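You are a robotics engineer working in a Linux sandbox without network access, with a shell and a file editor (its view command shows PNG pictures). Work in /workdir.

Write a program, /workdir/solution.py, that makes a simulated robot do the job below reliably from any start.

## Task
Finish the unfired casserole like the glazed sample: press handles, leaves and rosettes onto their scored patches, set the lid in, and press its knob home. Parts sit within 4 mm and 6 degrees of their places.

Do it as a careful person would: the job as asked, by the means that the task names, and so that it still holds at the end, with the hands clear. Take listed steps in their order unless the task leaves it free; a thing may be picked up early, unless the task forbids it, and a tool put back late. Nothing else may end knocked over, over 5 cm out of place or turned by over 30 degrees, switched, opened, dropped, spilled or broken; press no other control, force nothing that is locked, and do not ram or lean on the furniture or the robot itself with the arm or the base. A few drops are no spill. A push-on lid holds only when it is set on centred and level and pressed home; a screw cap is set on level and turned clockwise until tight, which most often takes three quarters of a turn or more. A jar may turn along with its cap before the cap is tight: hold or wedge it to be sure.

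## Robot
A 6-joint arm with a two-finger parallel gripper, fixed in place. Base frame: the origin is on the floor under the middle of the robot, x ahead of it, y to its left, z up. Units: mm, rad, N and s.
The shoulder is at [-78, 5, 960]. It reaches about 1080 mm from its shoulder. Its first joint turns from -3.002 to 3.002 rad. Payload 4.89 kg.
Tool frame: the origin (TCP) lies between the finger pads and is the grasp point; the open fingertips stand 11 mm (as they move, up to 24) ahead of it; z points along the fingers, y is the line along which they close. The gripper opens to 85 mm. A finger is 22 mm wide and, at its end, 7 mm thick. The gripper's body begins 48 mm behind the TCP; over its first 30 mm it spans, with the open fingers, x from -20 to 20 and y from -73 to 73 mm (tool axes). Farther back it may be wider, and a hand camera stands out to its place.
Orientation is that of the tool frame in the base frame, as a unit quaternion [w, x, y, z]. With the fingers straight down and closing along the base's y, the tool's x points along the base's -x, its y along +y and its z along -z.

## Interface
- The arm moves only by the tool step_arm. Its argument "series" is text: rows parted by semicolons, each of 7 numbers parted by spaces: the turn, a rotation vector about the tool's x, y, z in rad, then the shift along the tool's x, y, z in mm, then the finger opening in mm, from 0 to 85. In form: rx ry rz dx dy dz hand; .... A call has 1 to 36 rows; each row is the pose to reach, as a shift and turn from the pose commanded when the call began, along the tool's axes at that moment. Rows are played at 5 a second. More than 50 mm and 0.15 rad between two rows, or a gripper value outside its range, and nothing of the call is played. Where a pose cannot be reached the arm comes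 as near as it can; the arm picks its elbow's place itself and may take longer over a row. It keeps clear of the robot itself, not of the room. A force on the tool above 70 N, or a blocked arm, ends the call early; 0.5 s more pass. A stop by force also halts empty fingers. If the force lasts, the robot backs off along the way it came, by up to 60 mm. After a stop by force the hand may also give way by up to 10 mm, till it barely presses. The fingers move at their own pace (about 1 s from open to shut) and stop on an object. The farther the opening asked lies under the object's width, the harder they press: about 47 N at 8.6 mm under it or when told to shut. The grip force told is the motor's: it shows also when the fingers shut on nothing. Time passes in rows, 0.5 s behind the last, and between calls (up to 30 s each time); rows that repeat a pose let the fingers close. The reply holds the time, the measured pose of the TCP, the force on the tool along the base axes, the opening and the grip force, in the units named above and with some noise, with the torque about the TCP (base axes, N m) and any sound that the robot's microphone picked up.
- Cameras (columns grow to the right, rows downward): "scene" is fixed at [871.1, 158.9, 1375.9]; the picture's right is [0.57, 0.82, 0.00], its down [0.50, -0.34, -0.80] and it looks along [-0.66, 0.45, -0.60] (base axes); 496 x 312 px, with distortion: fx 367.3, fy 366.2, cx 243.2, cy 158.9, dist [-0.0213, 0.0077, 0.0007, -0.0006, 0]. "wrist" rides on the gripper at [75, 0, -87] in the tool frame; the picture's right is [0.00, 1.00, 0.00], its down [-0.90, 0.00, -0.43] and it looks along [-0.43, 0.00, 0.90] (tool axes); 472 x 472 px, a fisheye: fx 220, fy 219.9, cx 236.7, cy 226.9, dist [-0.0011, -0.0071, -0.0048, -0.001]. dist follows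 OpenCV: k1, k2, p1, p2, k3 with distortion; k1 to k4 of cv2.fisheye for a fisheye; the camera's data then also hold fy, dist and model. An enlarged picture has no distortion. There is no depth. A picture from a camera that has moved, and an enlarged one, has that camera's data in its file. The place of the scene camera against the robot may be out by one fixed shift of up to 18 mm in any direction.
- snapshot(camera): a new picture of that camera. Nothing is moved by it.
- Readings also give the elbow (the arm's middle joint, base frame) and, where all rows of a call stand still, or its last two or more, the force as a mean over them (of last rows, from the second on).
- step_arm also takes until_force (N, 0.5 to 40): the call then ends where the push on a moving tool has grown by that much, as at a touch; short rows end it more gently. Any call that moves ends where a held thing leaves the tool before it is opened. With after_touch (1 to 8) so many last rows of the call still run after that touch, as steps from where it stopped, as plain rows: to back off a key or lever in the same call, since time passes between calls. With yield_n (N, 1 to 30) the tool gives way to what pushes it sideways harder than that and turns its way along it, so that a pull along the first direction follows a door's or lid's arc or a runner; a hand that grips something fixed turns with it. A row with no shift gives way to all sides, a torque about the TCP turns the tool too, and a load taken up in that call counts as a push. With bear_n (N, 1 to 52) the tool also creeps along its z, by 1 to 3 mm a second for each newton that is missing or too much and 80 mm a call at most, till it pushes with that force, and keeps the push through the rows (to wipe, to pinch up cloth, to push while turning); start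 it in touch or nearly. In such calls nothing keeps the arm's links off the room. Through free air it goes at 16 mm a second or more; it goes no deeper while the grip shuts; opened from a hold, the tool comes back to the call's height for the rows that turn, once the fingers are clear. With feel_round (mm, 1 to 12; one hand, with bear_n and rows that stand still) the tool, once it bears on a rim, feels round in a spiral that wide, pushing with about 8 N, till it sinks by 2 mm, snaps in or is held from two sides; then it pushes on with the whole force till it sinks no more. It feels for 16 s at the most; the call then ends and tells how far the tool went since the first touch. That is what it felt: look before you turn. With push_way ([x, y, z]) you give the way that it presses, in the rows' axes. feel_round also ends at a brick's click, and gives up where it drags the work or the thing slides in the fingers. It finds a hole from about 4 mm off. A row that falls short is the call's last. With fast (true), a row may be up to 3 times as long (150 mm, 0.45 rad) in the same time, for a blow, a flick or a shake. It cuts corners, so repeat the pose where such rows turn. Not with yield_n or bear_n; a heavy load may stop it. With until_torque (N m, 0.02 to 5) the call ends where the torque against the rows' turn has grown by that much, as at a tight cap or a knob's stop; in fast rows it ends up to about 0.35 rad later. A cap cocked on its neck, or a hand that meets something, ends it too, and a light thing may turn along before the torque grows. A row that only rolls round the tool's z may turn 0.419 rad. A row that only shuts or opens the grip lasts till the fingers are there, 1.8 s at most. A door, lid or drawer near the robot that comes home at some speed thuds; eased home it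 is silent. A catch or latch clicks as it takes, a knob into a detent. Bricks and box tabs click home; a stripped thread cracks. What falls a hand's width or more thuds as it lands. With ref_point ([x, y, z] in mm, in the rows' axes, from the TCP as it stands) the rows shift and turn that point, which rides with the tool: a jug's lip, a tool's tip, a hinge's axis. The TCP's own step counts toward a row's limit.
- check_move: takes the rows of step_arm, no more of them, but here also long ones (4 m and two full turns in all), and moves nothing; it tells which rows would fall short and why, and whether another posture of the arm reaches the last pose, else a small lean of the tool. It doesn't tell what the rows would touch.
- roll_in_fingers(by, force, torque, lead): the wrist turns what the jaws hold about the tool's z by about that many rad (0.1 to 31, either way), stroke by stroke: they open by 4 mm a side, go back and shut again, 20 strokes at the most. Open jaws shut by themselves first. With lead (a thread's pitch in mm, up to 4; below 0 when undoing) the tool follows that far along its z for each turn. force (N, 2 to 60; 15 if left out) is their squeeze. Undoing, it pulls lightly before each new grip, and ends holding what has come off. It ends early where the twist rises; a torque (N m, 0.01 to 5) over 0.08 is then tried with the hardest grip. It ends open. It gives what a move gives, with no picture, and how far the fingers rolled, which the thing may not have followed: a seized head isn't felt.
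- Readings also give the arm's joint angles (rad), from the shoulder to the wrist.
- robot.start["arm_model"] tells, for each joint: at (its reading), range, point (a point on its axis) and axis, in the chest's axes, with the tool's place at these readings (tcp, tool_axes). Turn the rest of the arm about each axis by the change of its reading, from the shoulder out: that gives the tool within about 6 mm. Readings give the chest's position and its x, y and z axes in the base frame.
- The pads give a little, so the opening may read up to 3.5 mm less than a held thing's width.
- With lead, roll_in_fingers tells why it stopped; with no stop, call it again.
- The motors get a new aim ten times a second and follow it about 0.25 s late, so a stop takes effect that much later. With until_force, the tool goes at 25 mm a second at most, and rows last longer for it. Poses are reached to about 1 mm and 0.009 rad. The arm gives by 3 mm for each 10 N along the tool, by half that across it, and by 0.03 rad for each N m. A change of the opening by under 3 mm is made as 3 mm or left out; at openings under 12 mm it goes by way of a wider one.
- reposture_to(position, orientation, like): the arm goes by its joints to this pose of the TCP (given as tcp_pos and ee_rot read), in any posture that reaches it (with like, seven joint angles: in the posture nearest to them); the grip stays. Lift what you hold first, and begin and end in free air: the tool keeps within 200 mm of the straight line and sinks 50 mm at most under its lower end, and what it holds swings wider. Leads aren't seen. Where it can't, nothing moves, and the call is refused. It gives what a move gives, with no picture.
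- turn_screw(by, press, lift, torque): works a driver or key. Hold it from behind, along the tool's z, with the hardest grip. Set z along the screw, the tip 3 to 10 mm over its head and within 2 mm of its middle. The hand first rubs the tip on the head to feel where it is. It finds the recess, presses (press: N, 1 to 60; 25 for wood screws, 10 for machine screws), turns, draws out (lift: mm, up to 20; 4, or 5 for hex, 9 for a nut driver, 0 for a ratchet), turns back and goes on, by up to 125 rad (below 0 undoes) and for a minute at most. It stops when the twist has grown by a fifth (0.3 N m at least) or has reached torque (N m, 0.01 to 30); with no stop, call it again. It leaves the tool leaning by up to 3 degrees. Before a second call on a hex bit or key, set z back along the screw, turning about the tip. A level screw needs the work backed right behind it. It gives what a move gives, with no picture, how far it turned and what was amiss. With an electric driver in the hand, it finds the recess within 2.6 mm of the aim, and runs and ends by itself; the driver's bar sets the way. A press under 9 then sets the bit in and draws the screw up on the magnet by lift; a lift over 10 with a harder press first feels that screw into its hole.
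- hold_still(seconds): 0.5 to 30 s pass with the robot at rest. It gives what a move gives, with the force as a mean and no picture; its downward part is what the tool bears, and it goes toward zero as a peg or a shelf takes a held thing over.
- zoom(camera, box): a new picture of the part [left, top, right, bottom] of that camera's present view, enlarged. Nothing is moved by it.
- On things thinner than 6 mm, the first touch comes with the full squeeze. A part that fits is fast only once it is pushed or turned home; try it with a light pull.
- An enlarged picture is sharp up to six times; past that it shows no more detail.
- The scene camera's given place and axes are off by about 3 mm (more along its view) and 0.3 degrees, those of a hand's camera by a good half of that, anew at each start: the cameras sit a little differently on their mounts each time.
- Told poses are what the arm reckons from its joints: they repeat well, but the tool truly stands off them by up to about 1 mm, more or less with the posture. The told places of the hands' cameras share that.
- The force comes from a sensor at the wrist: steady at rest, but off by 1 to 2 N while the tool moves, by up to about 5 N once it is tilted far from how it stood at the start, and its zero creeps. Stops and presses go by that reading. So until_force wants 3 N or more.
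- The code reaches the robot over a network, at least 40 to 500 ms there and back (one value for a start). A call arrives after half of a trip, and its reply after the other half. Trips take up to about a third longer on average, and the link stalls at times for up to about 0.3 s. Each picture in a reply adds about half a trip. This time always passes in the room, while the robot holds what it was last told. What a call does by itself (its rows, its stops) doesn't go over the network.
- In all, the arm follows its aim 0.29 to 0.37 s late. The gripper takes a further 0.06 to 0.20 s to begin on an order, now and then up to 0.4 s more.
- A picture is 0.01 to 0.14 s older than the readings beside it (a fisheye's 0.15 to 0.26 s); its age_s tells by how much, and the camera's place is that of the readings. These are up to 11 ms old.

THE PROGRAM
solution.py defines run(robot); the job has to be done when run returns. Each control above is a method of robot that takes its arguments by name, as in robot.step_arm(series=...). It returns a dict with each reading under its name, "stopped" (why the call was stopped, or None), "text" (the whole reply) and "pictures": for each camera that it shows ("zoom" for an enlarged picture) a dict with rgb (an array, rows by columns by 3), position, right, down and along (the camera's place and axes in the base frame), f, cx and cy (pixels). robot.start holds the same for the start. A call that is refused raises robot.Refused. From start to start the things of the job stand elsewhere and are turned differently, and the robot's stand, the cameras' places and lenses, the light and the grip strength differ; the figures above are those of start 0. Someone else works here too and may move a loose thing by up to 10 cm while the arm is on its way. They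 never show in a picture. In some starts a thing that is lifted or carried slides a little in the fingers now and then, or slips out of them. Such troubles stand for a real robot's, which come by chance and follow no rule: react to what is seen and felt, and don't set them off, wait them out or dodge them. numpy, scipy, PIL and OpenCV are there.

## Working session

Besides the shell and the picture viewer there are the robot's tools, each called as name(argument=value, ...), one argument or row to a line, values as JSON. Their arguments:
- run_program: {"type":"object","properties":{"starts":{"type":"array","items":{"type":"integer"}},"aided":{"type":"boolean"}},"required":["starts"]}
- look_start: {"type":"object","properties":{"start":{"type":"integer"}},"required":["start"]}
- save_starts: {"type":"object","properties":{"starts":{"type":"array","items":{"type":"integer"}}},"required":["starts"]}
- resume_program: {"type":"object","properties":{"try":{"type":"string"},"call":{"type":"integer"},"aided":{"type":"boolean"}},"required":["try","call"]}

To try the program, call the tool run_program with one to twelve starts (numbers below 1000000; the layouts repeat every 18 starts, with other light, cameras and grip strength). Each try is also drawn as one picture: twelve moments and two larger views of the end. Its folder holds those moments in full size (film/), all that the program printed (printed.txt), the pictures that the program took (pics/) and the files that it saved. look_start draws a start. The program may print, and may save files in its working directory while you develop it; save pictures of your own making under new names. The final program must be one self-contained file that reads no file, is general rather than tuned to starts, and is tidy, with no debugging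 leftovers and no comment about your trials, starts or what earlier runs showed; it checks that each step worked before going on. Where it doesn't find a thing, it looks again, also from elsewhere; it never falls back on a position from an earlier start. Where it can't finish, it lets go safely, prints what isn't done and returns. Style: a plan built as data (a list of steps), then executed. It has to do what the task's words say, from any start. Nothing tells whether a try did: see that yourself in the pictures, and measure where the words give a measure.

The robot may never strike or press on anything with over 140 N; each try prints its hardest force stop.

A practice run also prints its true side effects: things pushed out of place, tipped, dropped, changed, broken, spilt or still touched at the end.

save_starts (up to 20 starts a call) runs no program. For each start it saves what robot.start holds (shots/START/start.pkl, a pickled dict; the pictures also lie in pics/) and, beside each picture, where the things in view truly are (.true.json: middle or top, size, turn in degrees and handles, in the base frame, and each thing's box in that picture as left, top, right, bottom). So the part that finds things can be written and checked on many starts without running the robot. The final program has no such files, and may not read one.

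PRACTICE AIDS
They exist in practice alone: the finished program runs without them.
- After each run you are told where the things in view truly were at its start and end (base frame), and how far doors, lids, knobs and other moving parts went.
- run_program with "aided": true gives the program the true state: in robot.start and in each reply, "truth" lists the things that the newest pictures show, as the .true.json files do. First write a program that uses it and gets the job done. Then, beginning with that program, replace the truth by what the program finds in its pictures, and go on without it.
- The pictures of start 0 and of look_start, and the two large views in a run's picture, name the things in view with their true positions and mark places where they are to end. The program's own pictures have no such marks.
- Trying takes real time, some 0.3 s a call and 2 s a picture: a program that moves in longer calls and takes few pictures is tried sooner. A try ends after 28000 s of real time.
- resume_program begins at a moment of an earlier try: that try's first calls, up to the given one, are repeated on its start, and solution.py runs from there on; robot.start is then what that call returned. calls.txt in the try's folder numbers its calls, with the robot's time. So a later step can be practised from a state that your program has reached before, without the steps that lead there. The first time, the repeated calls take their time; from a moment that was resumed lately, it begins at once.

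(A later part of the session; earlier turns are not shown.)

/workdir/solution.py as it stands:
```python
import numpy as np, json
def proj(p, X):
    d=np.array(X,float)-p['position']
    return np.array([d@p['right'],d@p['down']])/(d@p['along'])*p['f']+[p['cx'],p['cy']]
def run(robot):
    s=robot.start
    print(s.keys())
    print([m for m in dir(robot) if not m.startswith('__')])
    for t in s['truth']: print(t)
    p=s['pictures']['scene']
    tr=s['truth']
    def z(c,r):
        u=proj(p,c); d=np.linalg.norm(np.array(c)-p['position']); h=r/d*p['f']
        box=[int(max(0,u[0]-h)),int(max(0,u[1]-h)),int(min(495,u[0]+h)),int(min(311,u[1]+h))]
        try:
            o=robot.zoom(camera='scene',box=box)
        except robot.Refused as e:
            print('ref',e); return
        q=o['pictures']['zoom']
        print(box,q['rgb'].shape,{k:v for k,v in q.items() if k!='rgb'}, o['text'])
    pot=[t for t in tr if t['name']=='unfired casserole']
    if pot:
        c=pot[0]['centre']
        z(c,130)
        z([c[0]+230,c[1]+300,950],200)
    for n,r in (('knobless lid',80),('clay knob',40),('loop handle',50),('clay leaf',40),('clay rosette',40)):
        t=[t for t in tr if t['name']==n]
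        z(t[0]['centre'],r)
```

run_program(
  starts=[8,17],
  aided=true,
)

```text
start 8: the program ran to its end; ended at 2 s after 7 calls; force stops 0; side effects: none; picture: runs/003_start8/film.png
truly, at the start (base frame, mm): loop handle middle [489.0, 575.0, 780.0], turned 44.0 degrees; loop handle middle [545.0, 518.0, 780.0], turned 44.0 degrees; clay leaf middle [432.0, 519.0, 769.0], turned -46.0 degrees; clay leaf middle [488.0, 462.0, 769.0], turned -46.0 degrees; clay rosette middle [375.0, 463.0, 769.0], turned -46.0 degrees; clay rosette middle [431.0, 406.0, 769.0], turned -46.0 degrees; knobless lid middle [152.0, 845.0, 757.0], turned -50.0 degrees; clay knob middle [105.0, 686.0, 754.0], turned -137.0 degrees; slate slab middle [460.0, 491.0, 752.0], turned -46.0 degrees; unfired casserole middle [315.0, 675.0, 803.0], turned -45.0 degrees
truly, at the end (base frame, mm): loop handle middle [489.0, 575.0, 780.0], turned 44.0 degrees; loop handle middle [545.0, 518.0, 780.0], turned 44.0 degrees; clay leaf middle [432.0, 519.0, 769.0], turned -46.0 degrees; clay leaf middle [488.0, 462.0, 769.0], turned -46.0 degrees; clay rosette middle [375.0, 463.0, 769.0], turned -46.0 degrees; clay rosette middle [431.0, 406.0, 769.0], turned -46.0 degrees; knobless lid middle [152.0, 845.0, 757.0], turned -50.0 degrees; clay knob middle [105.0, 686.0, 754.0], turned -137.0 degrees; slate slab middle [460.0, 491.0, 752.0], turned -46.0 degrees; unfired casserole middle [315.0, 675.0, 803.0], turned -45.0 degrees
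name': 'slate slab', 'centre': [460.0, 491.0, 752.0], 'size': [170.0, 240.0, 25.0], 'yaw': -46.0, 'tilt': 0, 'foot_top_z': [740.0, 765.0]}
{'name': 'unfired casserole', 'centre': [315.0, 675.0, 803.0], 'size': [220.0, 220.0, 126.0], 'yaw': -45.0, 'tilt': 0, 'foot_top_z': [740.0, 866.0]}
[144, 116, 248, 221] (312, 496, 3) {'position': array([-422.9,  806.6, 1416. ]), 'right': array([-0.3245, -0.9459,  0.    ]), 'down': array([-0.5843,  0.2004, -0.7864]), 'along': array([ 0.7438, -0.2552, -0.6178]), 'f': 1149.8, 'cx': 387.6, 'cy': 127.2, 'age_s': 0.077} 2.96 times; it has an f, cx and cy of its own
[0, 20, 123, 163] (312, 496, 3) {'position': array([-422.9,  806.6, 1416. ]), 'right': array([-0.3245, -0.9459,  0.    ]), 'down': array([-0.5843,  0.2004, -0.7864]), 'along': array([ 0.7438, -0.2552, -0.6178]), 'f': 837.3, 'cx': 556.1, 'cy': 302.7, 'age_s': 0.118} 2.15 times; it has an f, cx and cy of its own
[102, 212, 173, 284] (312, 496, 3) {'position': array([-422.9,  806.6, 1416. ]), 'right': array([-0.3245, -0.9459,  0.    ]), 'down': array([-0.5843,  0.2004, -0.7864]), 'along': array([ 0.7438, -0.2552, -0.6178]), 'f': 1668.9, 'cx': 702.3, 'cy': -228.5, 'age_s': 0.082} 4.29 times; it has an f, cx and cy of its own
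[198, 228, 234, 264] (312, 496, 3) {'position': array([-422.9,  806.6, 1416. ]), 'right': array([-0.3245, -0.9459,  0.    ]), 'down': array([-0.5843,  0.2004, -0.7864]), 'along': array([ 0.7438, -0.2552, -0.6178]), 'f': 3349.3, 'cx': 482.1, 'cy': -596.9, 'age_s': 0.123} 8.61 times; it has an f, cx and cy of its own
[199, 114, 233, 148] (312, 496, 3) {'position': array([-422.9,  806.6, 1416. ]), 'right': array([-0.3245, -0.9459,  0.    ]), 'down': array([-0.5843,  0.2004, -0.7864]), 'along': array([ 0.7438, -0.2552, -0.6178]), 'f': 3552.5, 'cx': 496.4, 'cy': 411.3, 'age_s': 0.097} 9.13 times; it has an f, cx and cy of its own
[227, 127, 255, 155] (312, 496, 3) {'position': array([-422.9,  806.6, 1416. ]), 'right': array([-0.3245, -0.9459,  0.    ]), 'down': array([-0.5843,  0.2004, -0.7864]), 'along': array([ 0.7438, -0.2552, -0.6178]), 'f': 4317.5, 'cx': 272.2, 'cy': 354.6, 'age_s': 0.127} 11.10 times; it has an f, cx and cy of its own
[252, 135, 281, 163] (312, 496, 3) {'position': array([-422.9,  806.6, 1416. ]), 'right': array([-0.3245, -0.9459,  0.    ]), 'down': array([-0.5843,  0.2004, -0.7864]), 'along': array([ 0.7438, -0.2552, -0.6178]), 'f': 4304.9, 'cx': -10.1, 'cy': 265.7, 'age_s': 0.111} 11.06 times; it has an f, cx and cy of its own

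start 17: the program ran to its end; ended at 3 s after 7 calls; force stops 0; side effects: none; picture: runs/003_start17/film.png
truly, at the start (base frame, mm): loop handle middle [508.0, 531.0, 780.0], turned 48.0 degrees; loop handle middle [567.0, 477.0, 780.0], turned 48.0 degrees; clay leaf middle [454.0, 472.0, 769.0], turned -42.0 degrees; clay leaf middle [513.0, 418.0, 769.0], turned -42.0 degrees; clay rosette middle [400.0, 413.0, 769.0], turned -42.0 degrees; clay rosette middle [459.0, 359.0, 769.0], turned -42.0 degrees; knobless lid middle [253.0, 905.0, 757.0], turned 64.0 degrees; clay knob middle [187.0, 683.0, 754.0], turned -138.0 degrees; slate slab middle [484.0, 445.0, 752.0], turned -42.0 degrees; unfired casserole middle [350.0, 640.0, 803.0], turned -45.0 degrees
truly, at the end (base frame, mm): loop handle middle [508.0, 531.0, 780.0], turned 48.0 degrees; loop handle middle [567.0, 477.0, 780.0], turned 48.0 degrees; clay leaf middle [454.0, 472.0, 769.0], turned -42.0 degrees; clay leaf middle [513.0, 418.0, 769.0], turned -42.0 degrees; clay rosette middle [400.0, 413.0, 769.0], turned -42.0 degrees; clay rosette middle [459.0, 359.0, 769.0], turned -42.0 degrees; knobless lid middle [253.0, 905.0, 757.0], turned 64.0 degrees; clay knob middle [187.0, 683.0, 754.0], turned -138.0 degrees; slate slab middle [484.0, 445.0, 752.0], turned -42.0 degrees; unfired casserole middle [350.0, 640.0, 803.0], turned -45.0 degrees
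'name': 'slate slab', 'centre': [484.0, 445.0, 752.0], 'size': [170.0, 240.0, 25.0], 'yaw': -42.0, 'tilt': 0, 'foot_top_z': [740.0, 765.0]}
{'name': 'unfired casserole', 'centre': [350.0, 640.0, 803.0], 'size': [220.0, 220.0, 126.0], 'yaw': -45.0, 'tilt': 0, 'foot_top_z': [740.0, 866.0]}
[156, 129, 266, 239] (312, 496, 3) {'position': array([-307.4,  541.4, 1529.4]), 'right': array([ 0.0365, -0.9993,  0.    ]), 'down': array([-0.6973, -0.0254, -0.7164]), 'along': array([ 0.7159,  0.0261, -0.6977]), 'f': 1176.4, 'cx': 338.8, 'cy': 84.6, 'age_s': 0.041} 2.82 times; it has an f, cx and cy of its own
[24, 0, 171, 147] (312, 496, 3) {'position': array([-307.4,  541.4, 1529.4]), 'right': array([ 0.0365, -0.9993,  0.    ]), 'down': array([-0.6973, -0.0254, -0.7164]), 'along': array([ 0.7159,  0.0261, -0.6977]), 'f': 873.2, 'cx': 541.2, 'cy': 336.4, 'age_s': 0.022} 2.09 times; it has an f, cx and cy of its own
[59, 193, 125, 258] (312, 496, 3) {'position': array([-307.4,  541.4, 1529.4]), 'right': array([ 0.0365, -0.9993,  0.    ]), 'down': array([-0.6973, -0.0254, -0.7164]), 'along': array([ 0.7159,  0.0261, -0.6977]), 'f': 1982.5, 'cx': 969.0, 'cy': -162.8, 'age_s': 0.028} 4.76 times; it has an f, cx and cy of its own
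[168, 237, 203, 272] (312, 496, 3) {'position': array([-307.4,  541.4, 1529.4]), 'right': array([ 0.0365, -0.9993,  0.    ]), 'down': array([-0.6973, -0.0254, -0.7164]), 'along': array([ 0.7159,  0.0261, -0.6977]), 'f': 3689.8, 'cx': 758.9, 'cy': -693.6, 'age_s': 0.019} 8.85 times; it has an f, cx and cy of its own
[239, 128, 277, 165] (312, 496, 3) {'position': array([-307.4,  541.4, 1529.4]), 'right': array([ 0.0365, -0.9993,  0.    ]), 'down': array([-0.6973, -0.0254, -0.7164]), 'along': array([ 0.7159,  0.0261, -0.6977]), 'f': 3500.4, 'cx': 123.7, 'cy': 260.0, 'age_s': 0.037} 8.40 times; it has an f, cx and cy of its own
[265, 149, 296, 180] (312, 496, 3) {'position': array([-307.4,  541.4, 1529.4]), 'right': array([ 0.0365, -0.9993,  0.    ]), 'down': array([-0.6973, -0.0254, -0.7164]), 'along': array([ 0.7159,  0.0261, -0.6977]), 'f': 4170.6, 'cx': -125.5, 'cy': 99.3, 'age_s': 0.032} 10.00 times; it has an f, cx and cy of its own
[289, 165, 321, 196] (312, 496, 3) {'position': array([-307.4,  541.4, 1529.4]), 'right': array([ 0.0365, -0.9993,  0.    ]), 'down': array([-0.6973, -0.0254, -0.7164]), 'along': array([ 0.7159,  0.0261, -0.6977]), 'f': 4181.7, 'cx': -372.3, 'cy': -61.6, 'age_s': 0.047} 10.03 times; it has an f, cx and cy of its own
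```

```bash
cd /workdir; ls runs/003_start8 runs/003_start8/pics; head -c 1200 runs/003_start8/printed.txt; cat runs/003_start8/calls.txt; cat > tmp/mont.py <<'EOF'
import sys, cv2, numpy as np
out=sys.argv[1]; n=int(sys.argv[2]); fs=sys.argv[3:]
ims=[cv2.imread(f) for f in fs]
H=max(i.shape[0] for i in ims); W=max(i.shape[1] for i in ims)
ims=[cv2.copyMakeBorder(i,0,H-i.shape[0],0,W-i.shape[1],0) for i in ims]
for i,f in zip(ims,fs): cv2.putText(i,f.split('/')[-1][:-4],(5,18),0,0.55,(255,255,0),1,cv2.LINE_AA)
while len(ims)%n: ims.append(np.zeros_like(ims[0]))
cv2.imwrite(out,np.vstack([np.hstack(ims[r:r+n]) for r in range(0,len(ims),n)]))
EOF
python3 tmp/mont.py tmp/a.png 3 runs/003_start8/pics/*zoom*.png runs/003_start17/pics/00[12]*zoom*.png
```

```text
runs/003_start8:
calls.txt
film
film.png
pics
printed.txt
solution.py

runs/003_start8/pics:
000_scene.json
000_scene.png
000_wrist.json
000_wrist.png
001_zoom.json
001_zoom.png
002_zoom.json
002_zoom.png
003_zoom.json
003_zoom.png
004_zoom.json
004_zoom.png
005_zoom.json
005_zoom.png
006_zoom.json
006_zoom.png
007_zoom.json
007_zoom.png
dict_keys(['stopped', 'text', 't', 'tcp_pos', 'ee_rot', 'force', 'wrist_torque', 'grip_width', 'finger_force', 'joint angles', 'elbow', 'chest position', 'chest axes', 'truth', 'pictures', 'arm_model'])
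['Refused', '_answer', '_n', 'start']
{'name': 'loop handle', 'centre': [489.0, 575.0, 780.0], 'size': [58.0, 16.0, 33.0], 'yaw': 44.0, 'tilt': 0, 'foot_top_z': [764.0, 796.0]}
{'name': 'loop handle', 'centre': [545.0, 518.0, 780.0], 'size': [58.0, 16.0, 33.0], 'yaw': 44.0, 'tilt': 0, 'foot_top_z': [764.0, 796.0]}
{'name': 'clay leaf', 'centre': [432.0, 519.0, 769.0], 'size': [32.0, 17.0, 8.0], 'yaw': -46.0, 'tilt': 0, 'foot_top_z': [765.0, 773.0]}
{'name': 'clay leaf', 'centre': [488.0, 462.0, 769.0], 'size': [32.0, 17.0, 8.0], 'yaw': -46.0, 'tilt': 0, 'foot_top_z': [765.0, 773.0]}
{'name': 'clay rosette', 'centre': [375.0, 463.0, 769.0], 'size': [24.0, 24.0, 8.0], 'yaw': -46.0, 'tilt': 0, 'foot_top_z': [765.0, 773.0]}
{'name': 'clay rosette', 'centre': [431.0, 406.0, 769.0], 'size': [24.0, 24.0, 8.0], 'yaw': -46.0, 'tilt': 0, 'foot_top_z': [765.0, 773.0]}
{'name': 'knobless lid', 'centre': [152.0, 845.0, 757.0], 'size': [133.0, 133.0, 35.0], 'yaw': -50.0, 'tilt': 0, 'foot_top_z': 1 0.1 s zoom
2 0.3 s zoom
3 0.6 s zoom
4 0.8 s zoom
5 1.0 s zoom
6 1.3 s zoom
7 1.5 s zoom
```

View /workdir/tmp/a.png

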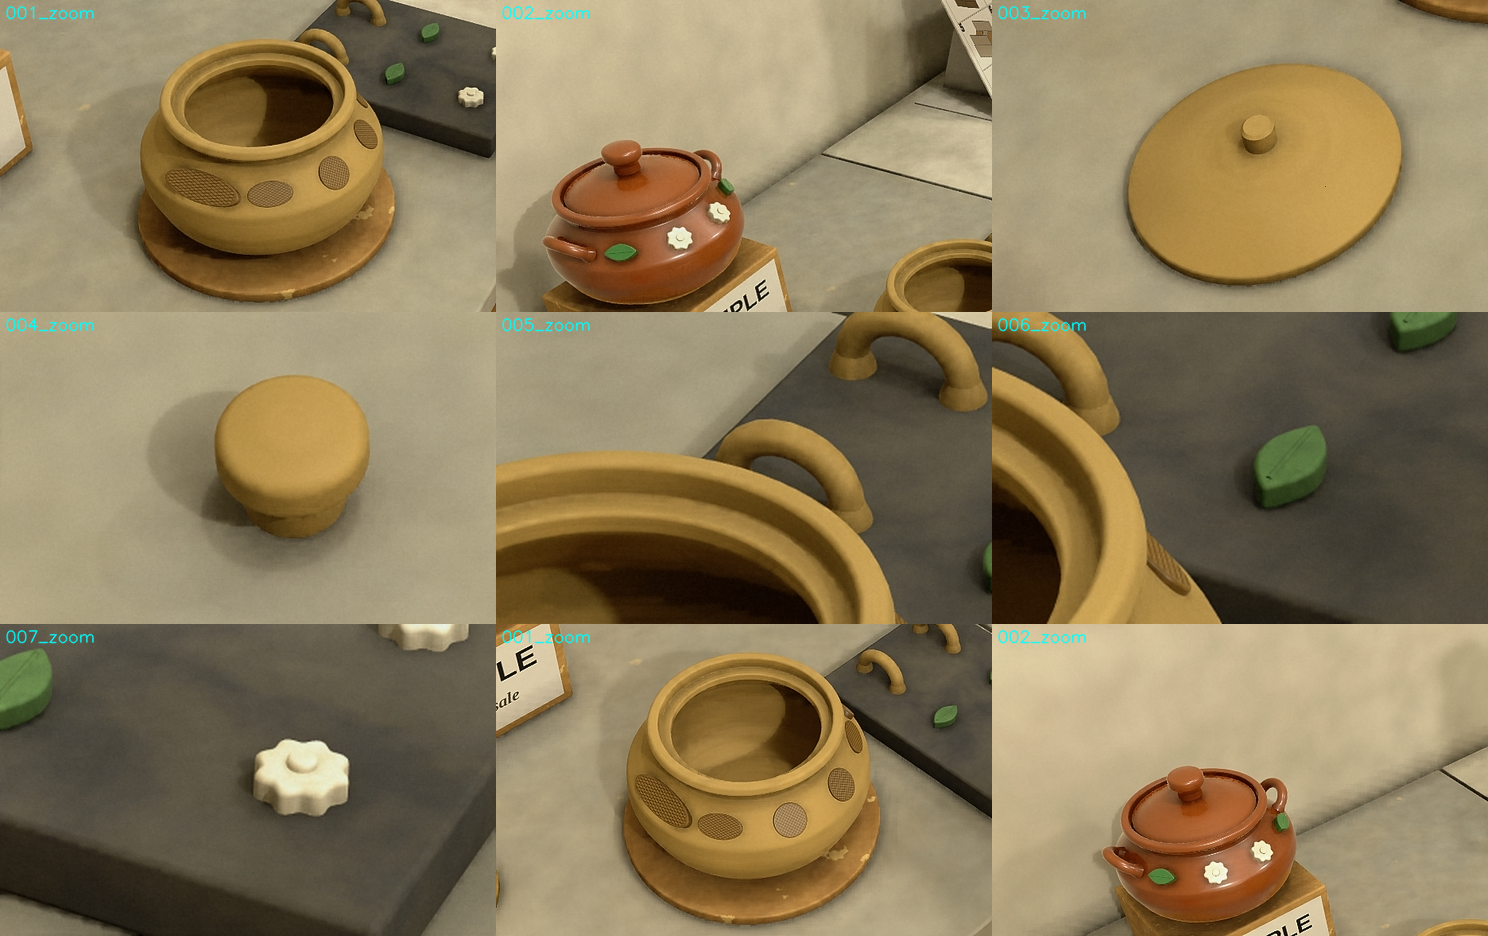

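View /workdir/runs/003_start8/film.png

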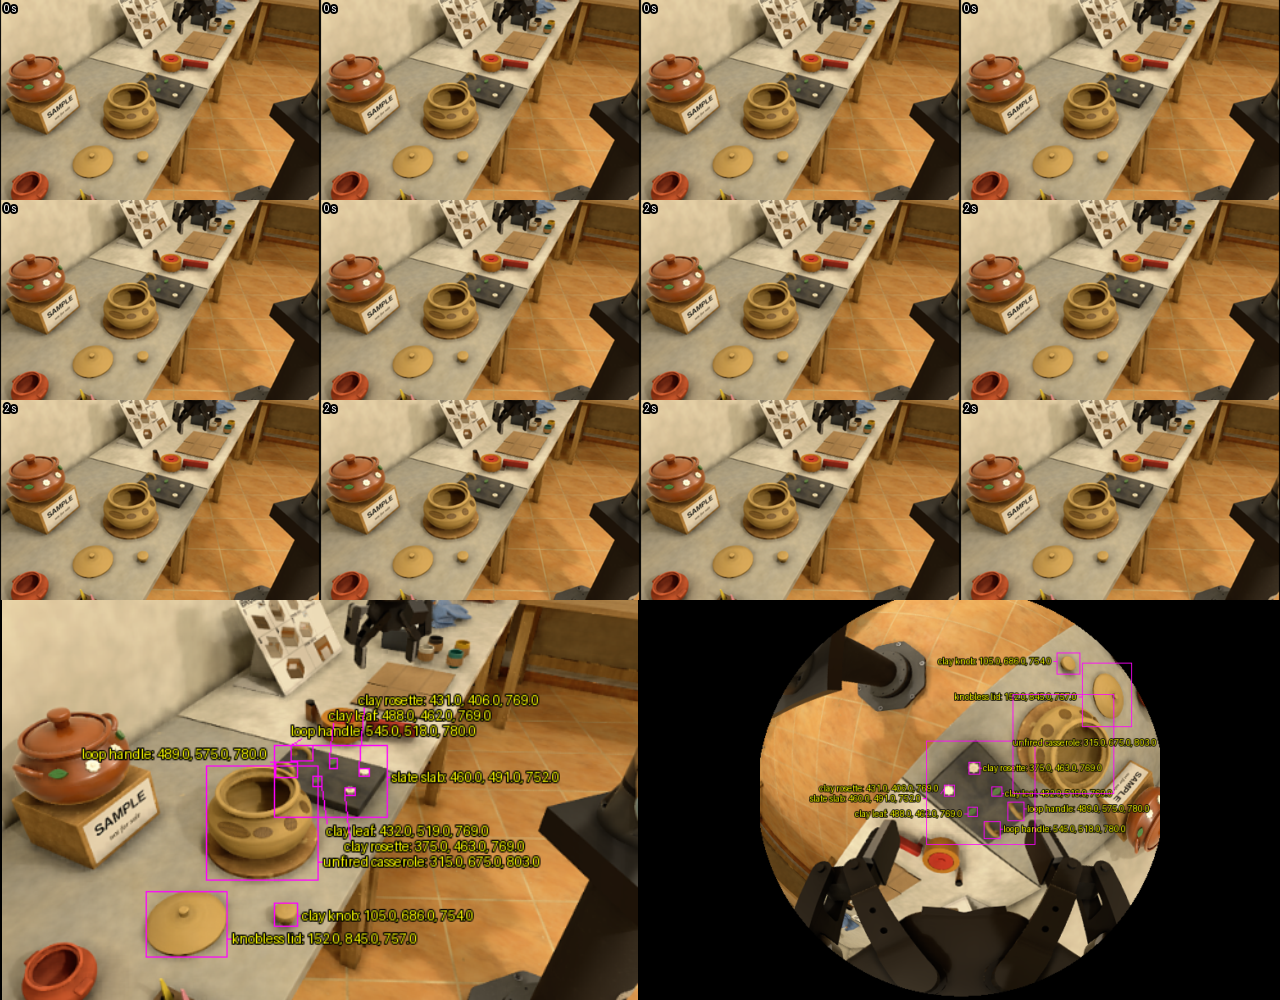

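```bash
cd /workdir; mkdir -p dev; cat > dev/lib0.py <<'EOF'
import numpy as np, cv2, pickle
from scipy.spatial.transform import Rotation as Rot
def unit(v):
    v=np.asarray(v,float); return v/np.linalg.norm(v)
def frame(z,x):
    z=unit(z); x=unit(np.asarray(x,float)-z*(np.asarray(x,float)@z)); return np.column_stack([x,np.cross(z,x),z])
def project(p,X):
    d=np.atleast_2d(X)-p['position']
    c=np.stack([d@p['right'],d@p['down'],d@p['along']],-1)
    if p.get('model')=='fisheye':
        r=np.hypot(c[:,0],c[:,1])+1e-9; th=np.arctan2(r,c[:,2]); k=p['dist']
        td=th*(1+k[0]*th**2+k[1]*th**4+k[2]*th**6+k[3]*th**8)
        xy=c[:,:2]*(td/r)[:,None]
    else:
        xy=c[:,:2]/c[:,2:]
        if 'dist' in p:
            k=p['dist']; x,y=xy.T; r2=x*x+y*y; s=1+k[0]*r2+k[1]*r2**2+k[4]*r2**3
            xy=np.stack([x*s+2*k[2]*x*y+k[3]*(r2+2*x*x), y*s+k[2]*(r2+2*y*y)+2*k[3]*x*y],-1)
    return xy*[p['f'],p.get('fy',p['f'])]+[p['cx'],p['cy']]
CAM_P=np.array([75.,0,-87]); CAM_R=np.array([[0,1,0],[-0.9017,0,-0.4324],[-0.4324,0,0.9017]]).T
class Arm:
    def __init__(s,robot):
        s.r=robot; s.take(robot.start); s.hand=85.; s.log=[]; s.truth={}
    def take(s,o):
        if 'tcp_pos' in o:
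            s.o=o; s.p=np.array(o['tcp_pos'],float); w,x,y,z=o['ee_rot']; s.R=Rot.from_quat([x,y,z,w]).as_matrix()
        return o
    def rows(s,poses):
        out=[]
        for p,R,h in poses:
            out.append(' '.join(f'{v:.4f}' for v in [*Rot.from_matrix(s.R.T@R).as_rotvec(),*(s.R.T@(p-s.p)),h]))
        return ';'.join(out)
    def go(s,p,R=None,hand=None,step=40,turn=0.13,hold=1,**kw):
        if R is None: R=s.R
        if hand is not None: s.hand=hand
        p=np.array(p,float)
        while True:
            rv=Rot.from_matrix(s.R.T@R).as_rotvec()
            n=int(max(1,np.ceil(np.linalg.norm(p-s.p)/step),np.ceil(np.linalg.norm(rv)/turn)))
            ps=[(s.p+(p-s.p)*k/n,s.R@Rot.from_rotvec(rv*k/n).as_matrix(),s.hand) for k in range(1,n+1)]
            ps+=[ps[-1]]*hold
            o=s.take(s.r.step_arm(series=s.rows(ps[:36]),**kw))
            if n<=36 or o['stopped']: break
        print('go',np.round(p,1),'err',np.round(s.p-p,1),'rot',np.round(np.degrees(Rot.from_matrix(R.T@s.R).as_rotvec()),2),'F',o['force'],'w',o['grip_width'],o['finger_force'],'stop',o['stopped'],list(o.get('pictures',{})))
        return o
    def snap(s,cam='wrist'):
        o=s.r.snapshot(camera=cam); q=o['pictures'][cam]; s.log.append(dict(q,kind=cam,p=s.p,R=s.R)); s.last=q; return q
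    def zoom(s,X,rad,cam='wrist',tag=''):
        q=s.view(cam); u=project(q,X)[0]; h=max(39.5,rad/np.linalg.norm(X-q['position'])*q['f'])
        o=s.r.zoom(camera=cam,box=[int(u[0]-h),int(u[1]-h),int(u[0]+h),int(u[1]+h)])
        z=o['pictures']['zoom']; s.log.append(dict(z,kind='zoom',tag=tag,p=s.p,R=s.R)); return z
    def view(s,cam):
        q=dict(s.r.start['pictures'][cam])
        if cam=='wrist':
            A=s.R@CAM_R; q.update(position=s.p+s.R@CAM_P,right=A[:,0],down=A[:,1],along=A[:,2])
        return q
    def look(s,C,T,down,**kw):
        z=unit(np.array(T,float)-C); d=unit(np.array(down,float)-z*(np.array(down,float)@z)); A=np.column_stack([np.cross(d,z),d,z])
        R=A@CAM_R.T; return s.go(np.array(C)-R@CAM_P,R,**kw)
    def save(s): pickle.dump(s.log,open('log.pkl','wb'))
def thing(tr,n,k=0): return [t for t in tr if t['name']==n][k]
EOF
cat > dev/e1.py <<'EOF'
def run(robot):
    a=Arm(robot); tr=robot.start['truth']
    c=np.array(thing(tr,'unfired casserole')['centre'],float)
    out=unit([c[0]-60,c[1],0])
    R=frame([0,0,-1],-out)
    o=a.go([*(c[:2]-75*-out[:2]),1050],R); print(o['text'])
    a.snap(); z=a.zoom(c+[0,0,30],130,tag='top'); print({k:v for k,v in z.items() if k!='rgb'})
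    o=a.go([*(c[:2]-75*-out[:2]),960],R)
    a.snap(); z=a.zoom(c+[0,0,30],110,tag='top2')
    for az in (135,180,205,225,245,270,315):
        e=np.array([np.cos(np.radians(az)),np.sin(np.radians(az)),0])
        T=c+e*85+[0,0,25]
        n=unit(e*0.7+[0,0,0.7])
        a.look(T+n*230,T,-out*0-e+[0,0,0.7] if 0 else -np.array([0,0,-1.])*1+ -e)
        a.snap(); a.zoom(T,60,tag=f'az{az}')
    a.save()
EOF
cat dev/lib0.py dev/e1.py > solution.py
```

```text
(no output)
```

run_program(
  starts=[8],
  aided=true,
)

```text
start 8: the program ran to its end; ended at 25 s after 27 calls; force stops 0; side effects: none; picture: runs/004_start8/film.png
truly, at the start (base frame, mm): loop handle middle [489.0, 575.0, 780.0], turned 44.0 degrees; loop handle middle [545.0, 518.0, 780.0], turned 44.0 degrees; clay leaf middle [432.0, 519.0, 769.0], turned -46.0 degrees; clay leaf middle [488.0, 462.0, 769.0], turned -46.0 degrees; clay rosette middle [375.0, 463.0, 769.0], turned -46.0 degrees; clay rosette middle [431.0, 406.0, 769.0], turned -46.0 degrees; knobless lid middle [152.0, 845.0, 757.0], turned -50.0 degrees; clay knob middle [105.0, 686.0, 754.0], turned -137.0 degrees; slate slab middle [460.0, 491.0, 752.0], turned -46.0 degrees; unfired casserole middle [315.0, 675.0, 803.0], turned -45.0 degrees
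truly, at the end (base frame, mm): loop handle middle [489.0, 575.0, 780.0], turned 44.0 degrees; loop handle middle [545.0, 518.0, 780.0], turned 44.0 degrees; clay leaf middle [432.0, 519.0, 769.0], turned -46.0 degrees; clay leaf middle [488.0, 462.0, 769.0], turned -46.0 degrees; clay rosette middle [375.0, 463.0, 769.0], turned -46.0 degrees; clay rosette middle [431.0, 406.0, 769.0], turned -46.0 degrees; knobless lid middle [152.0, 845.0, 757.0], turned -50.0 degrees; clay knob middle [105.0, 686.0, 754.0], turned -137.0 degrees; slate slab middle [460.0, 491.0, 752.0], turned -46.0 degrees; unfired casserole middle [315.0, 675.0, 803.0], turned -45.0 degrees; red tape gun middle [633.0, 342.0, 769.0], turned 55.0 degrees; glazed sample middle [456.0, 986.0, 929.0], turned -45.0 degrees; sample plinth middle [456.0, 986.0, 795.0], turned -45.0 degrees
go [ 341.5  745.2 1050. ] err [-0.5 -0.4 -0.8] rot [ 0.03  0.16 -0.08] F [0.7, 0.1, -1.1] w 85.2 0.0 stop None []
t: 3.0
tcp_pos: [341.0, 744.8, 1049.2]
ee_rot: [-0.001, -0.569, 0.822, -0.001]
force: [0.7, 0.1, -1.1]
wrist_torque: [-0.03, 0.08, 0.01]
grip_width: 85.2
finger_force: 0.0
joint angles: [1.042, 0.764, 0.0, 0.742, 1.503, 1.573, -0.171]
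elbow: [202.9, 258.1, 1266.8]
joints allow a turn about the tool's z of: [3.142, -2.793]
chest position: [0.1, 0.0, 960.0]
chest axes: [[1.0, 0.0, 0.0], [0.0, 1.0, 0.0], [0.0, 0.0, 1.0]]
{'position': array([ 313.3,  673.9, 1138.3]), 'right': array([-0.9357,  0.3529, -0.0011]), 'down': array([0.3185, 0.8459, 0.4278]), 'along': array([ 0.1519,  0.4   , -0.9039]), 'f': 353.1, 'cx': 238.0, 'cy': 478.0, 'age_s': 0.21}
go [341.5 745.2 960. ] err [-0.1  0.7  0.7] rot [ 0.04 -0.25 -0.08] F [0.8, 0.4, -0.7] w 85.2 0.0 stop None []
go [210.3 779.7 933.5] err [0.3 0.2 0.1] rot [ 0.14 -0.12 -0.06] F [0.5, 0.5, -0.9] w 85.2 0.0 stop None []
go [167.  675.  933.5] err [-0.2  0.   0.2] rot [-0.34  0.04  0.06] F [0.9, -0.1, 0.3] w 85.2 0.0 stop None []
go [180.9 612.4 933.5] err [ 0.  -0.2 -0.1] rot [ 0.23 -0.14  0.13] F [0.5, 0.5, 0.1] w 85.2 0.1 stop None []
go [210.3 570.3 933.5] err [-0.2  0.6 -0.8] rot [-0.22  0.09  0.08] F [0.1, 0.2, 0.4] w 85.2 0.1 stop None []
go [252.4 540.9 933.5] err [ 0.1 -0.4  0.6] rot [-0.01 -0.03  0.26] F [-0.3, -0.1, 0.7] w 85.2 0.1 stop None []
go [315.  527.  933.5] err [0.1 0.1 0.6] rot [ 0.05  0.08 -0.17] F [-0.3, -0.6, 1.1] w 85.2 0.0 stop None []
go [419.7 570.3 933.5] err [-0.1  0.2 -0.9] rot [-0.11  0.13  0.09] F [-0.9, 0.1, 0.5] w 85.2 0.0 stop None []
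```

```bash
cd /workdir; ls runs/004_start8 runs/004_start8/pics | head -30; python3 tmp/mont.py tmp/a.png 3 runs/004_start8/pics/*zoom*.png;  python3 tmp/mont.py tmp/b.png 3 $(ls runs/004_start8/pics/*wrist*.png | sed -n 2,4p)
```

```text
runs/004_start8:
calls.txt
film
film.png
log.pkl
pics
printed.txt
solution.py

runs/004_start8/pics:
000_scene.json
000_scene.png
000_wrist.json
000_wrist.png
002_wrist.json
002_wrist.png
003_zoom.json
003_zoom.png
006_wrist.json
006_wrist.png
007_zoom.json
007_zoom.png
009_wrist.json
009_wrist.png
010_zoom.json
010_zoom.png
013_wrist.json
013_wrist.png
014_zoom.json
014_zoom.png
```

View /workdir/tmp/a.png

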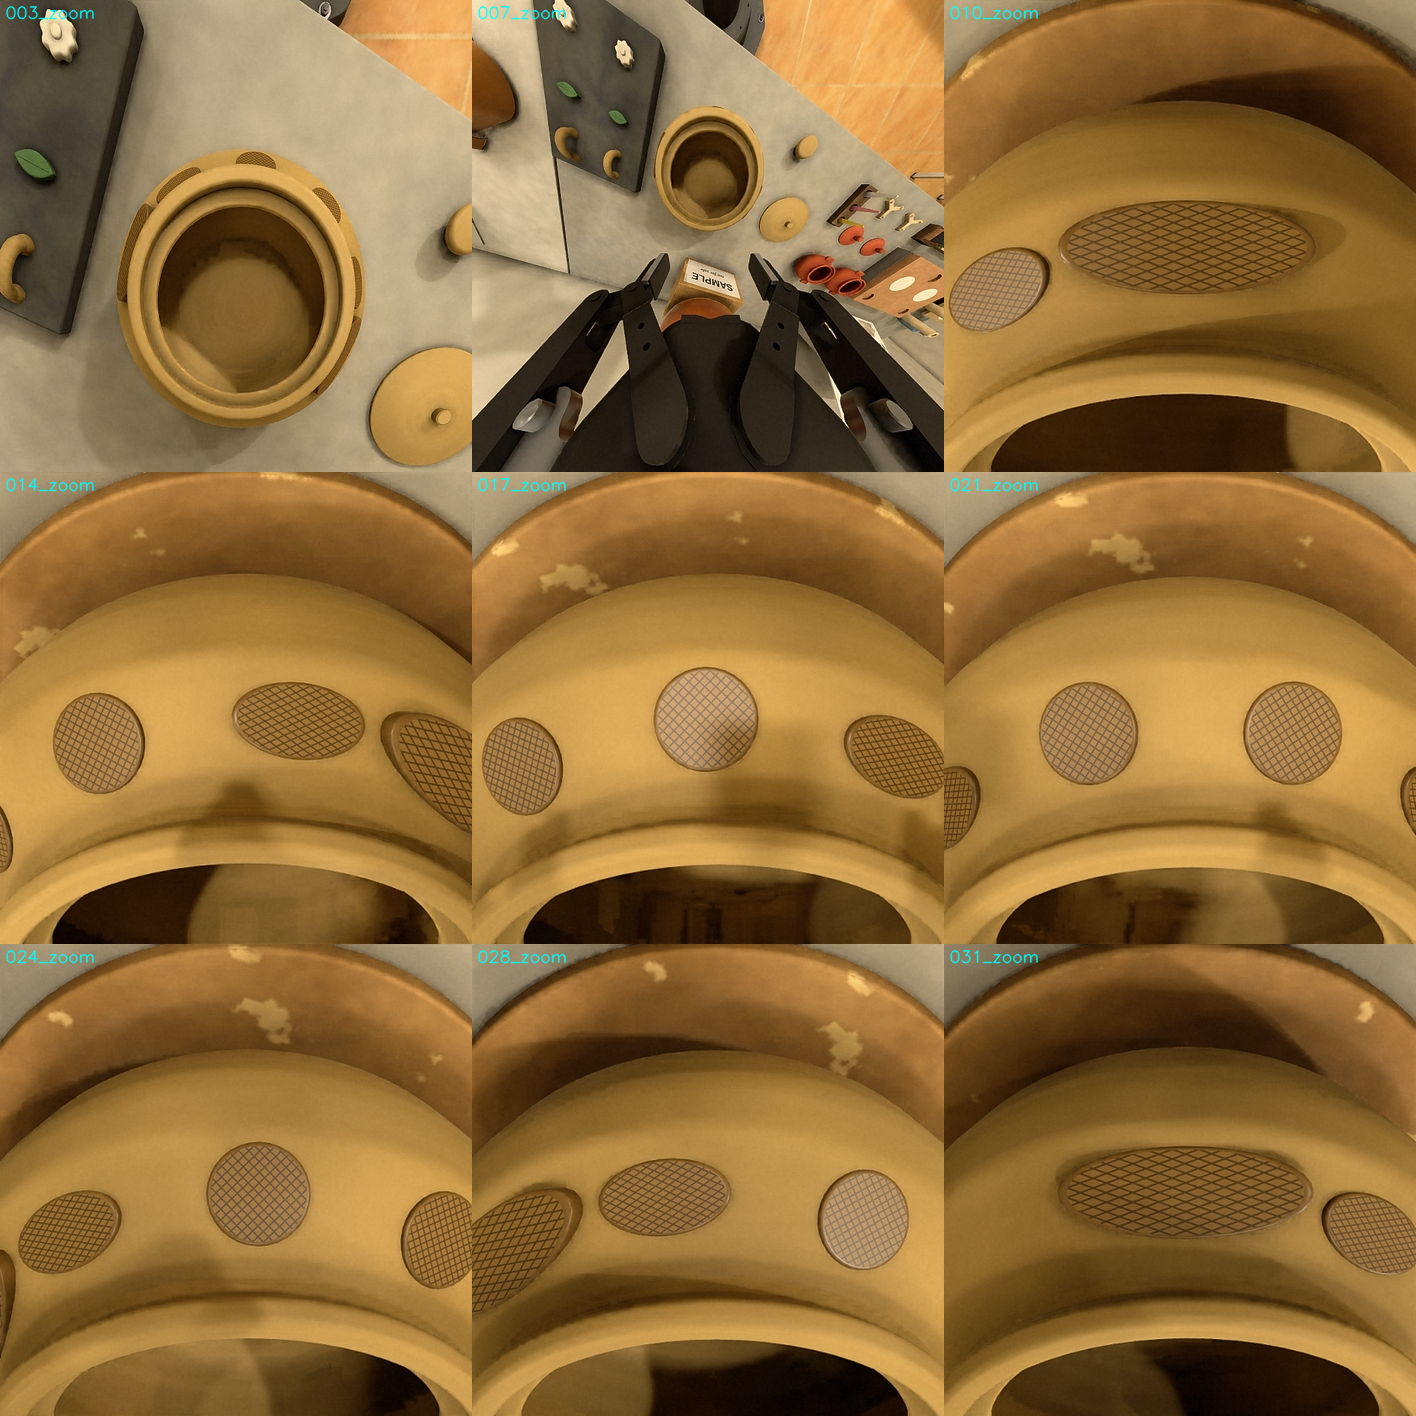

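View /workdir/tmp/b.png

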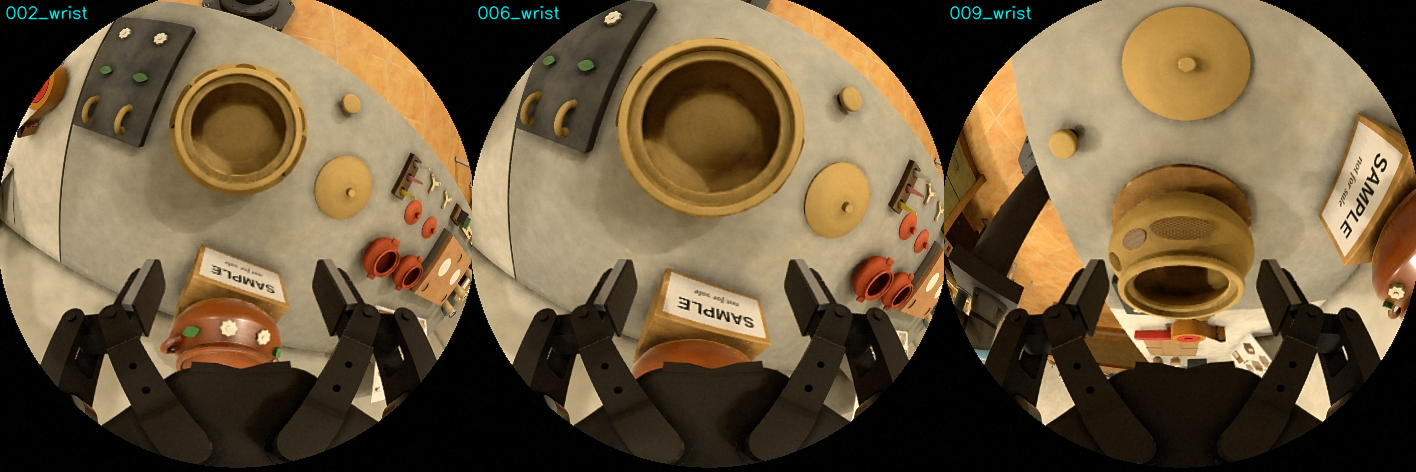

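```bash
cd /workdir; cat > tmp/geo1.py <<'EOF'
import sys; sys.path.insert(0,'dev')
from lib0 import *
from scipy.optimize import least_squares
L=pickle.load(open('runs/004_start8/log.pkl','rb'))
Z=[q for q in L if q['kind']=='zoom'][2:]
c=np.array([315,675,0.])
def rays(q,u):
    u=np.atleast_2d(u); d=((u[:,:1]-q['cx'])*q['right']+(u[:,1:]-q['cy'])*q['down'])/q['f']+q['along']; return d/np.linalg.norm(d,axis=1)[:,None]
obs=[]
vis=[]
for q in Z:
    im=q['rgb'].astype(np.float32); g=cv2.GaussianBlur(im.mean(2),(0,0),0.7)
    bh=cv2.morphologyEx(g,cv2.MORPH_BLACKHAT,np.ones((7,7),np.uint8))/g
    m=(bh>0.1).astype(np.uint8); m=cv2.morphologyEx(m,cv2.MORPH_CLOSE,cv2.getStructuringElement(2,(11,11))); m=cv2.morphologyEx(m,cv2.MORPH_OPEN,cv2.getStructuringElement(2,(21,21)))
    v=q['rgb'][:,:,::-1].copy()
    for ct in cv2.findContours(m,cv2.RETR_EXTERNAL,cv2.CHAIN_APPROX_NONE)[0]:
        if len(ct)<100 or ct.min()<3 or ct.max()>468: continue
        e=cv2.fitEllipse(cv2.convexHull(ct))
        if e[0][1]>350: continue
        cv2.ellipse(v,e,(0,0,255),1)
        d=rays(q,e[0])[0]; t=np.linspace(150,300,600); P=q['position']+t[:,None]*d
        k=np.argmin(abs(np.hypot(*(P-c)[:,:2].T)-85-(828-P[:,2])*0.6)); az=np.degrees(np.arctan2(*(P[k]-c)[[1,0]]))%360
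        obs.append((az,q,d,e)); 
    vis.append(v)
cv2.imwrite('tmp/a.png',np.vstack([np.hstack(vis[:3]),np.hstack(vis[3:6])]))
for a0 in (135,171,207,243,279,315):
    o=[x for x in obs if abs(x[0]-a0)<12]
    A=sum(np.eye(3)-np.outer(x[2],x[2]) for x in o); b=sum((np.eye(3)-np.outer(x[2],x[2]))@x[1]['position'] for x in o)
    if len(o)<2: print(a0,[x[0] for x in o]); continue
    P=np.linalg.solve(A,b)
    print(a0,len(o),np.round(P,1),'r',np.hypot(*(P-c)[:2]).round(1),'az',(np.degrees(np.arctan2(*(P-c)[[1,0]]))%360).round(1),[np.round(np.array(x[3][1])*np.linalg.norm(P-x[1]['position'])/x[1]['f'],1).tolist() for x in o],[np.linalg.norm(np.cross(P-x[1]['position'],x[2])).round(2) for x in o])
EOF
python3 tmp/geo1.py
```

```text
135 [np.float64(133.38268252929166)]
171 [np.float64(168.6866214114943)]
207 3 [235.7 637.5 832.7] r 87.7 az 205.3 [[25.3, 27.8], [27.8, 27.9], [26.7, 27.8]] [np.float64(0.6), np.float64(0.09), np.float64(0.52)]
243 4 [272.8 598.3 833. ] r 87.5 az 241.2 [[22.8, 28.1], [26.6, 27.7], [27.5, 27.6], [25.5, 28.2]] [np.float64(0.76), np.float64(0.3), np.float64(0.25), np.float64(0.81)]
279 2 [326.3 589.8 832.2] r 86.0 az 277.5 [[20.4, 31.5], [20.5, 35.8]] [np.float64(0.2), np.float64(0.2)]
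315 [np.float64(313.5704006290555)]
```

```bash
cd /workdir; cat > tmp/geo2.py <<'EOF'
import sys; sys.path.insert(0,'dev')
from lib0 import *
from scipy.optimize import least_squares
from scipy.ndimage import map_coordinates
L=pickle.load(open('runs/004_start8/log.pkl','rb'))
Z=[q for q in L if q['kind']=='zoom'][2:]
c=np.array([315,675,0.])
def pf(az,el):
    e=np.array([np.cos(az),np.sin(az),0]); n=e*np.cos(el)+np.array([0,0,np.sin(el)]); t=np.array([-e[1],e[0],0]); return e,t,np.cross(n,t),n
for q in Z:
    g=np.log(q['rgb'].astype(np.float32).mean(2)+5); q['h']=[cv2.GaussianBlur(g,(0,0),s)-cv2.GaussianBlur(g,(0,0),s*4) for s in (2,1)]; q['g']=g
rows=[]
for az0,views in ((205.3,(1,2,3,4)),(241.2,(2,3,4,5))):
    S,T=np.meshgrid(np.arange(-17,17,0.15),np.arange(-17,17,0.15)); 
    for el in (30,35,40,45):
        e,t,u,n=pf(np.radians(az0),np.radians(el)); P=c+e*87.6+[0,0,832.8]
        X=P+S.reshape(-1,1)*t-T.reshape(-1,1)*u
        row=[]
        for v in views:
            uv=project(Z[v],X).astype(np.float32).reshape(*S.shape,2); row.append(cv2.remap(Z[v]['rgb'],uv,None,cv2.INTER_CUBIC)[:,:,::-1])
        if el==35: rows.append(np.hstack(row))
    m=np.hypot(S,T)<12.5; s,tt=S[m][::3],T[m][::3]
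    def res(x,lv):
        e,t,u,n=pf(np.radians(az0+x[0]),np.radians(x[1])); P=c+pf(np.radians(az0),0)[0]*87.6+[0,0,832.8]
        V=[]
        for i,v in enumerate(views):
            d=(0,0) if i==0 else x[2*i:2*i+2]
            uv=project(Z[v],P+(s+d[0])[:,None]*t+(tt+d[1])[:,None]*u); w=map_coordinates(Z[v]['h'][lv],uv.T[::-1],order=3,prefilter=False); V.append((w-w.mean())/w.std())
        V=np.array(V); return (V-V.mean(0)).ravel()
    best=None
    for el in (32,36,40,44):
        x=np.r_[0,el,np.zeros(6)]
        for lv in (0,1): r=least_squares(res,x,args=(lv,),diff_step=None,x_scale=[3,3]+[0.3]*6); x=r.x
        print(az0,el,x.round(2),r.cost/len(r.fun))
cv2.imwrite('tmp/a.png',np.vstack(rows))
EOF
python3 tmp/geo2.py
```

```text
205.3 32 [ 2.19 44.05  0.36  0.87 -0.39  0.33 -1.8  -0.72] 0.06064292
205.3 36 [ 2.19 44.05  0.36  0.87 -0.39  0.34 -1.8  -0.72] 0.060642928
205.3 40 [ 2.19 44.05  0.36  0.87 -0.39  0.33 -1.8  -0.72] 0.06064293
205.3 44 [ 2.19 44.05  0.36  0.87 -0.39  0.33 -1.8  -0.72] 0.060642928
241.2 32 [ 1.84 43.45  0.78 -1.59 -0.08 -2.07 -1.04 -2.79] 0.09243316
241.2 36 [ 1.84 43.45  0.78 -1.59 -0.08 -2.07 -1.04 -2.79] 0.09243317
241.2 40 [ 1.84 43.45  0.78 -1.59 -0.08 -2.07 -1.04 -2.79] 0.09243316
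241.2 44 [ 1.84 43.45  0.78 -1.59 -0.08 -2.07 -1.04 -2.79] 0.09243315
```

View /workdir/tmp/a.png

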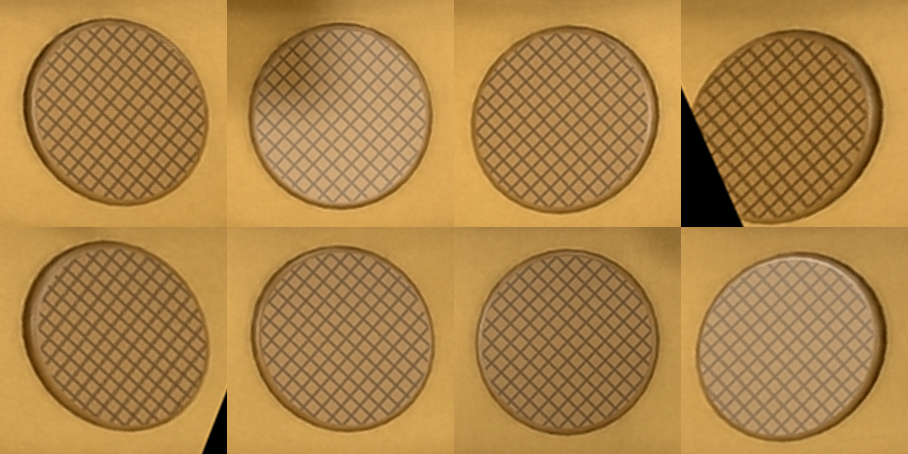

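```bash
cd /workdir; cat > dev/e2.py <<'EOF'
def run(robot):
    a=Arm(robot); tr=robot.start['truth']
    c=np.array(thing(tr,'unfired casserole')['centre'],float)
    E=lambda az: np.array([np.cos(np.radians(az)),np.sin(np.radians(az)),0])
    Zu=np.array([0,0,1.])
    # sample
    s=np.array([456,986,929.])
    for az in (225,185,265):
        T=s+E(az)*85+[0,0,0]; n=unit(E(az)+Zu*0.9)
        a.look(T+n*260,T,Zu-E(az)); a.zoom(T,75,tag='sample')
    a.go(a.p+[0,0,30])
    # parts
    for n in ('loop handle','clay leaf','clay rosette'):
        T=np.array(thing(tr,n)['centre'],float); out=unit([T[0]-60,T[1],0])
        a.look(T+Zu*230,T,out); a.zoom(T,35,tag=n)
    T=np.array(thing(tr,'loop handle',1)['centre'],float)
    a.go(a.p+[0,0,60])
    a.look(T+unit(E(-46)+Zu*0.6)*220,T,Zu-E(-46)); a.zoom(T,40,tag='hside')
    a.go([330,450,1020],frame([0,0,-1],E(225)))
    for n in ('clay knob','knobless lid'):
        T=np.array(thing(tr,n)['centre'],float)
        a.go([120,600,1000],frame([0,0,-1],E(250)))
        a.look(T+unit(E(240)+Zu*0.3)*230,T,Zu-E(240)); a.zoom(T,40 if 'knob' in n[-4:] else 72,tag=n)
        a.go([120,600,1000],frame([0,0,-1],E(250)))
    T=c+[0,0,20]
    a.go([200,560,1000],frame([0,0,-1],E(225)))
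    a.look(T+unit(E(225)+Zu*0.1)*330,T,Zu-E(225)); a.zoom(T,105,tag='potside')
    a.go([200,560,1000],frame([0,0,-1],E(225)))
    # touch
    a.go([230,560+240,900],hand=0)
    a.go([290,860,900]); 
    for h in (0,20,30,50):
        a.go([290,860,780],frame([0,0,-1],E(225)),hand=h,hold=5)
        o=a.go([290,860,750],step=1,until_force=3); print(h,a.p)
        o=a.take(robot.hold_still(seconds=0.6)); print(o['text'])
    a.go([290,860,900])
    a.save()
EOF
cat dev/lib0.py dev/e2.py > solution.py
```

```text
(no output)
```

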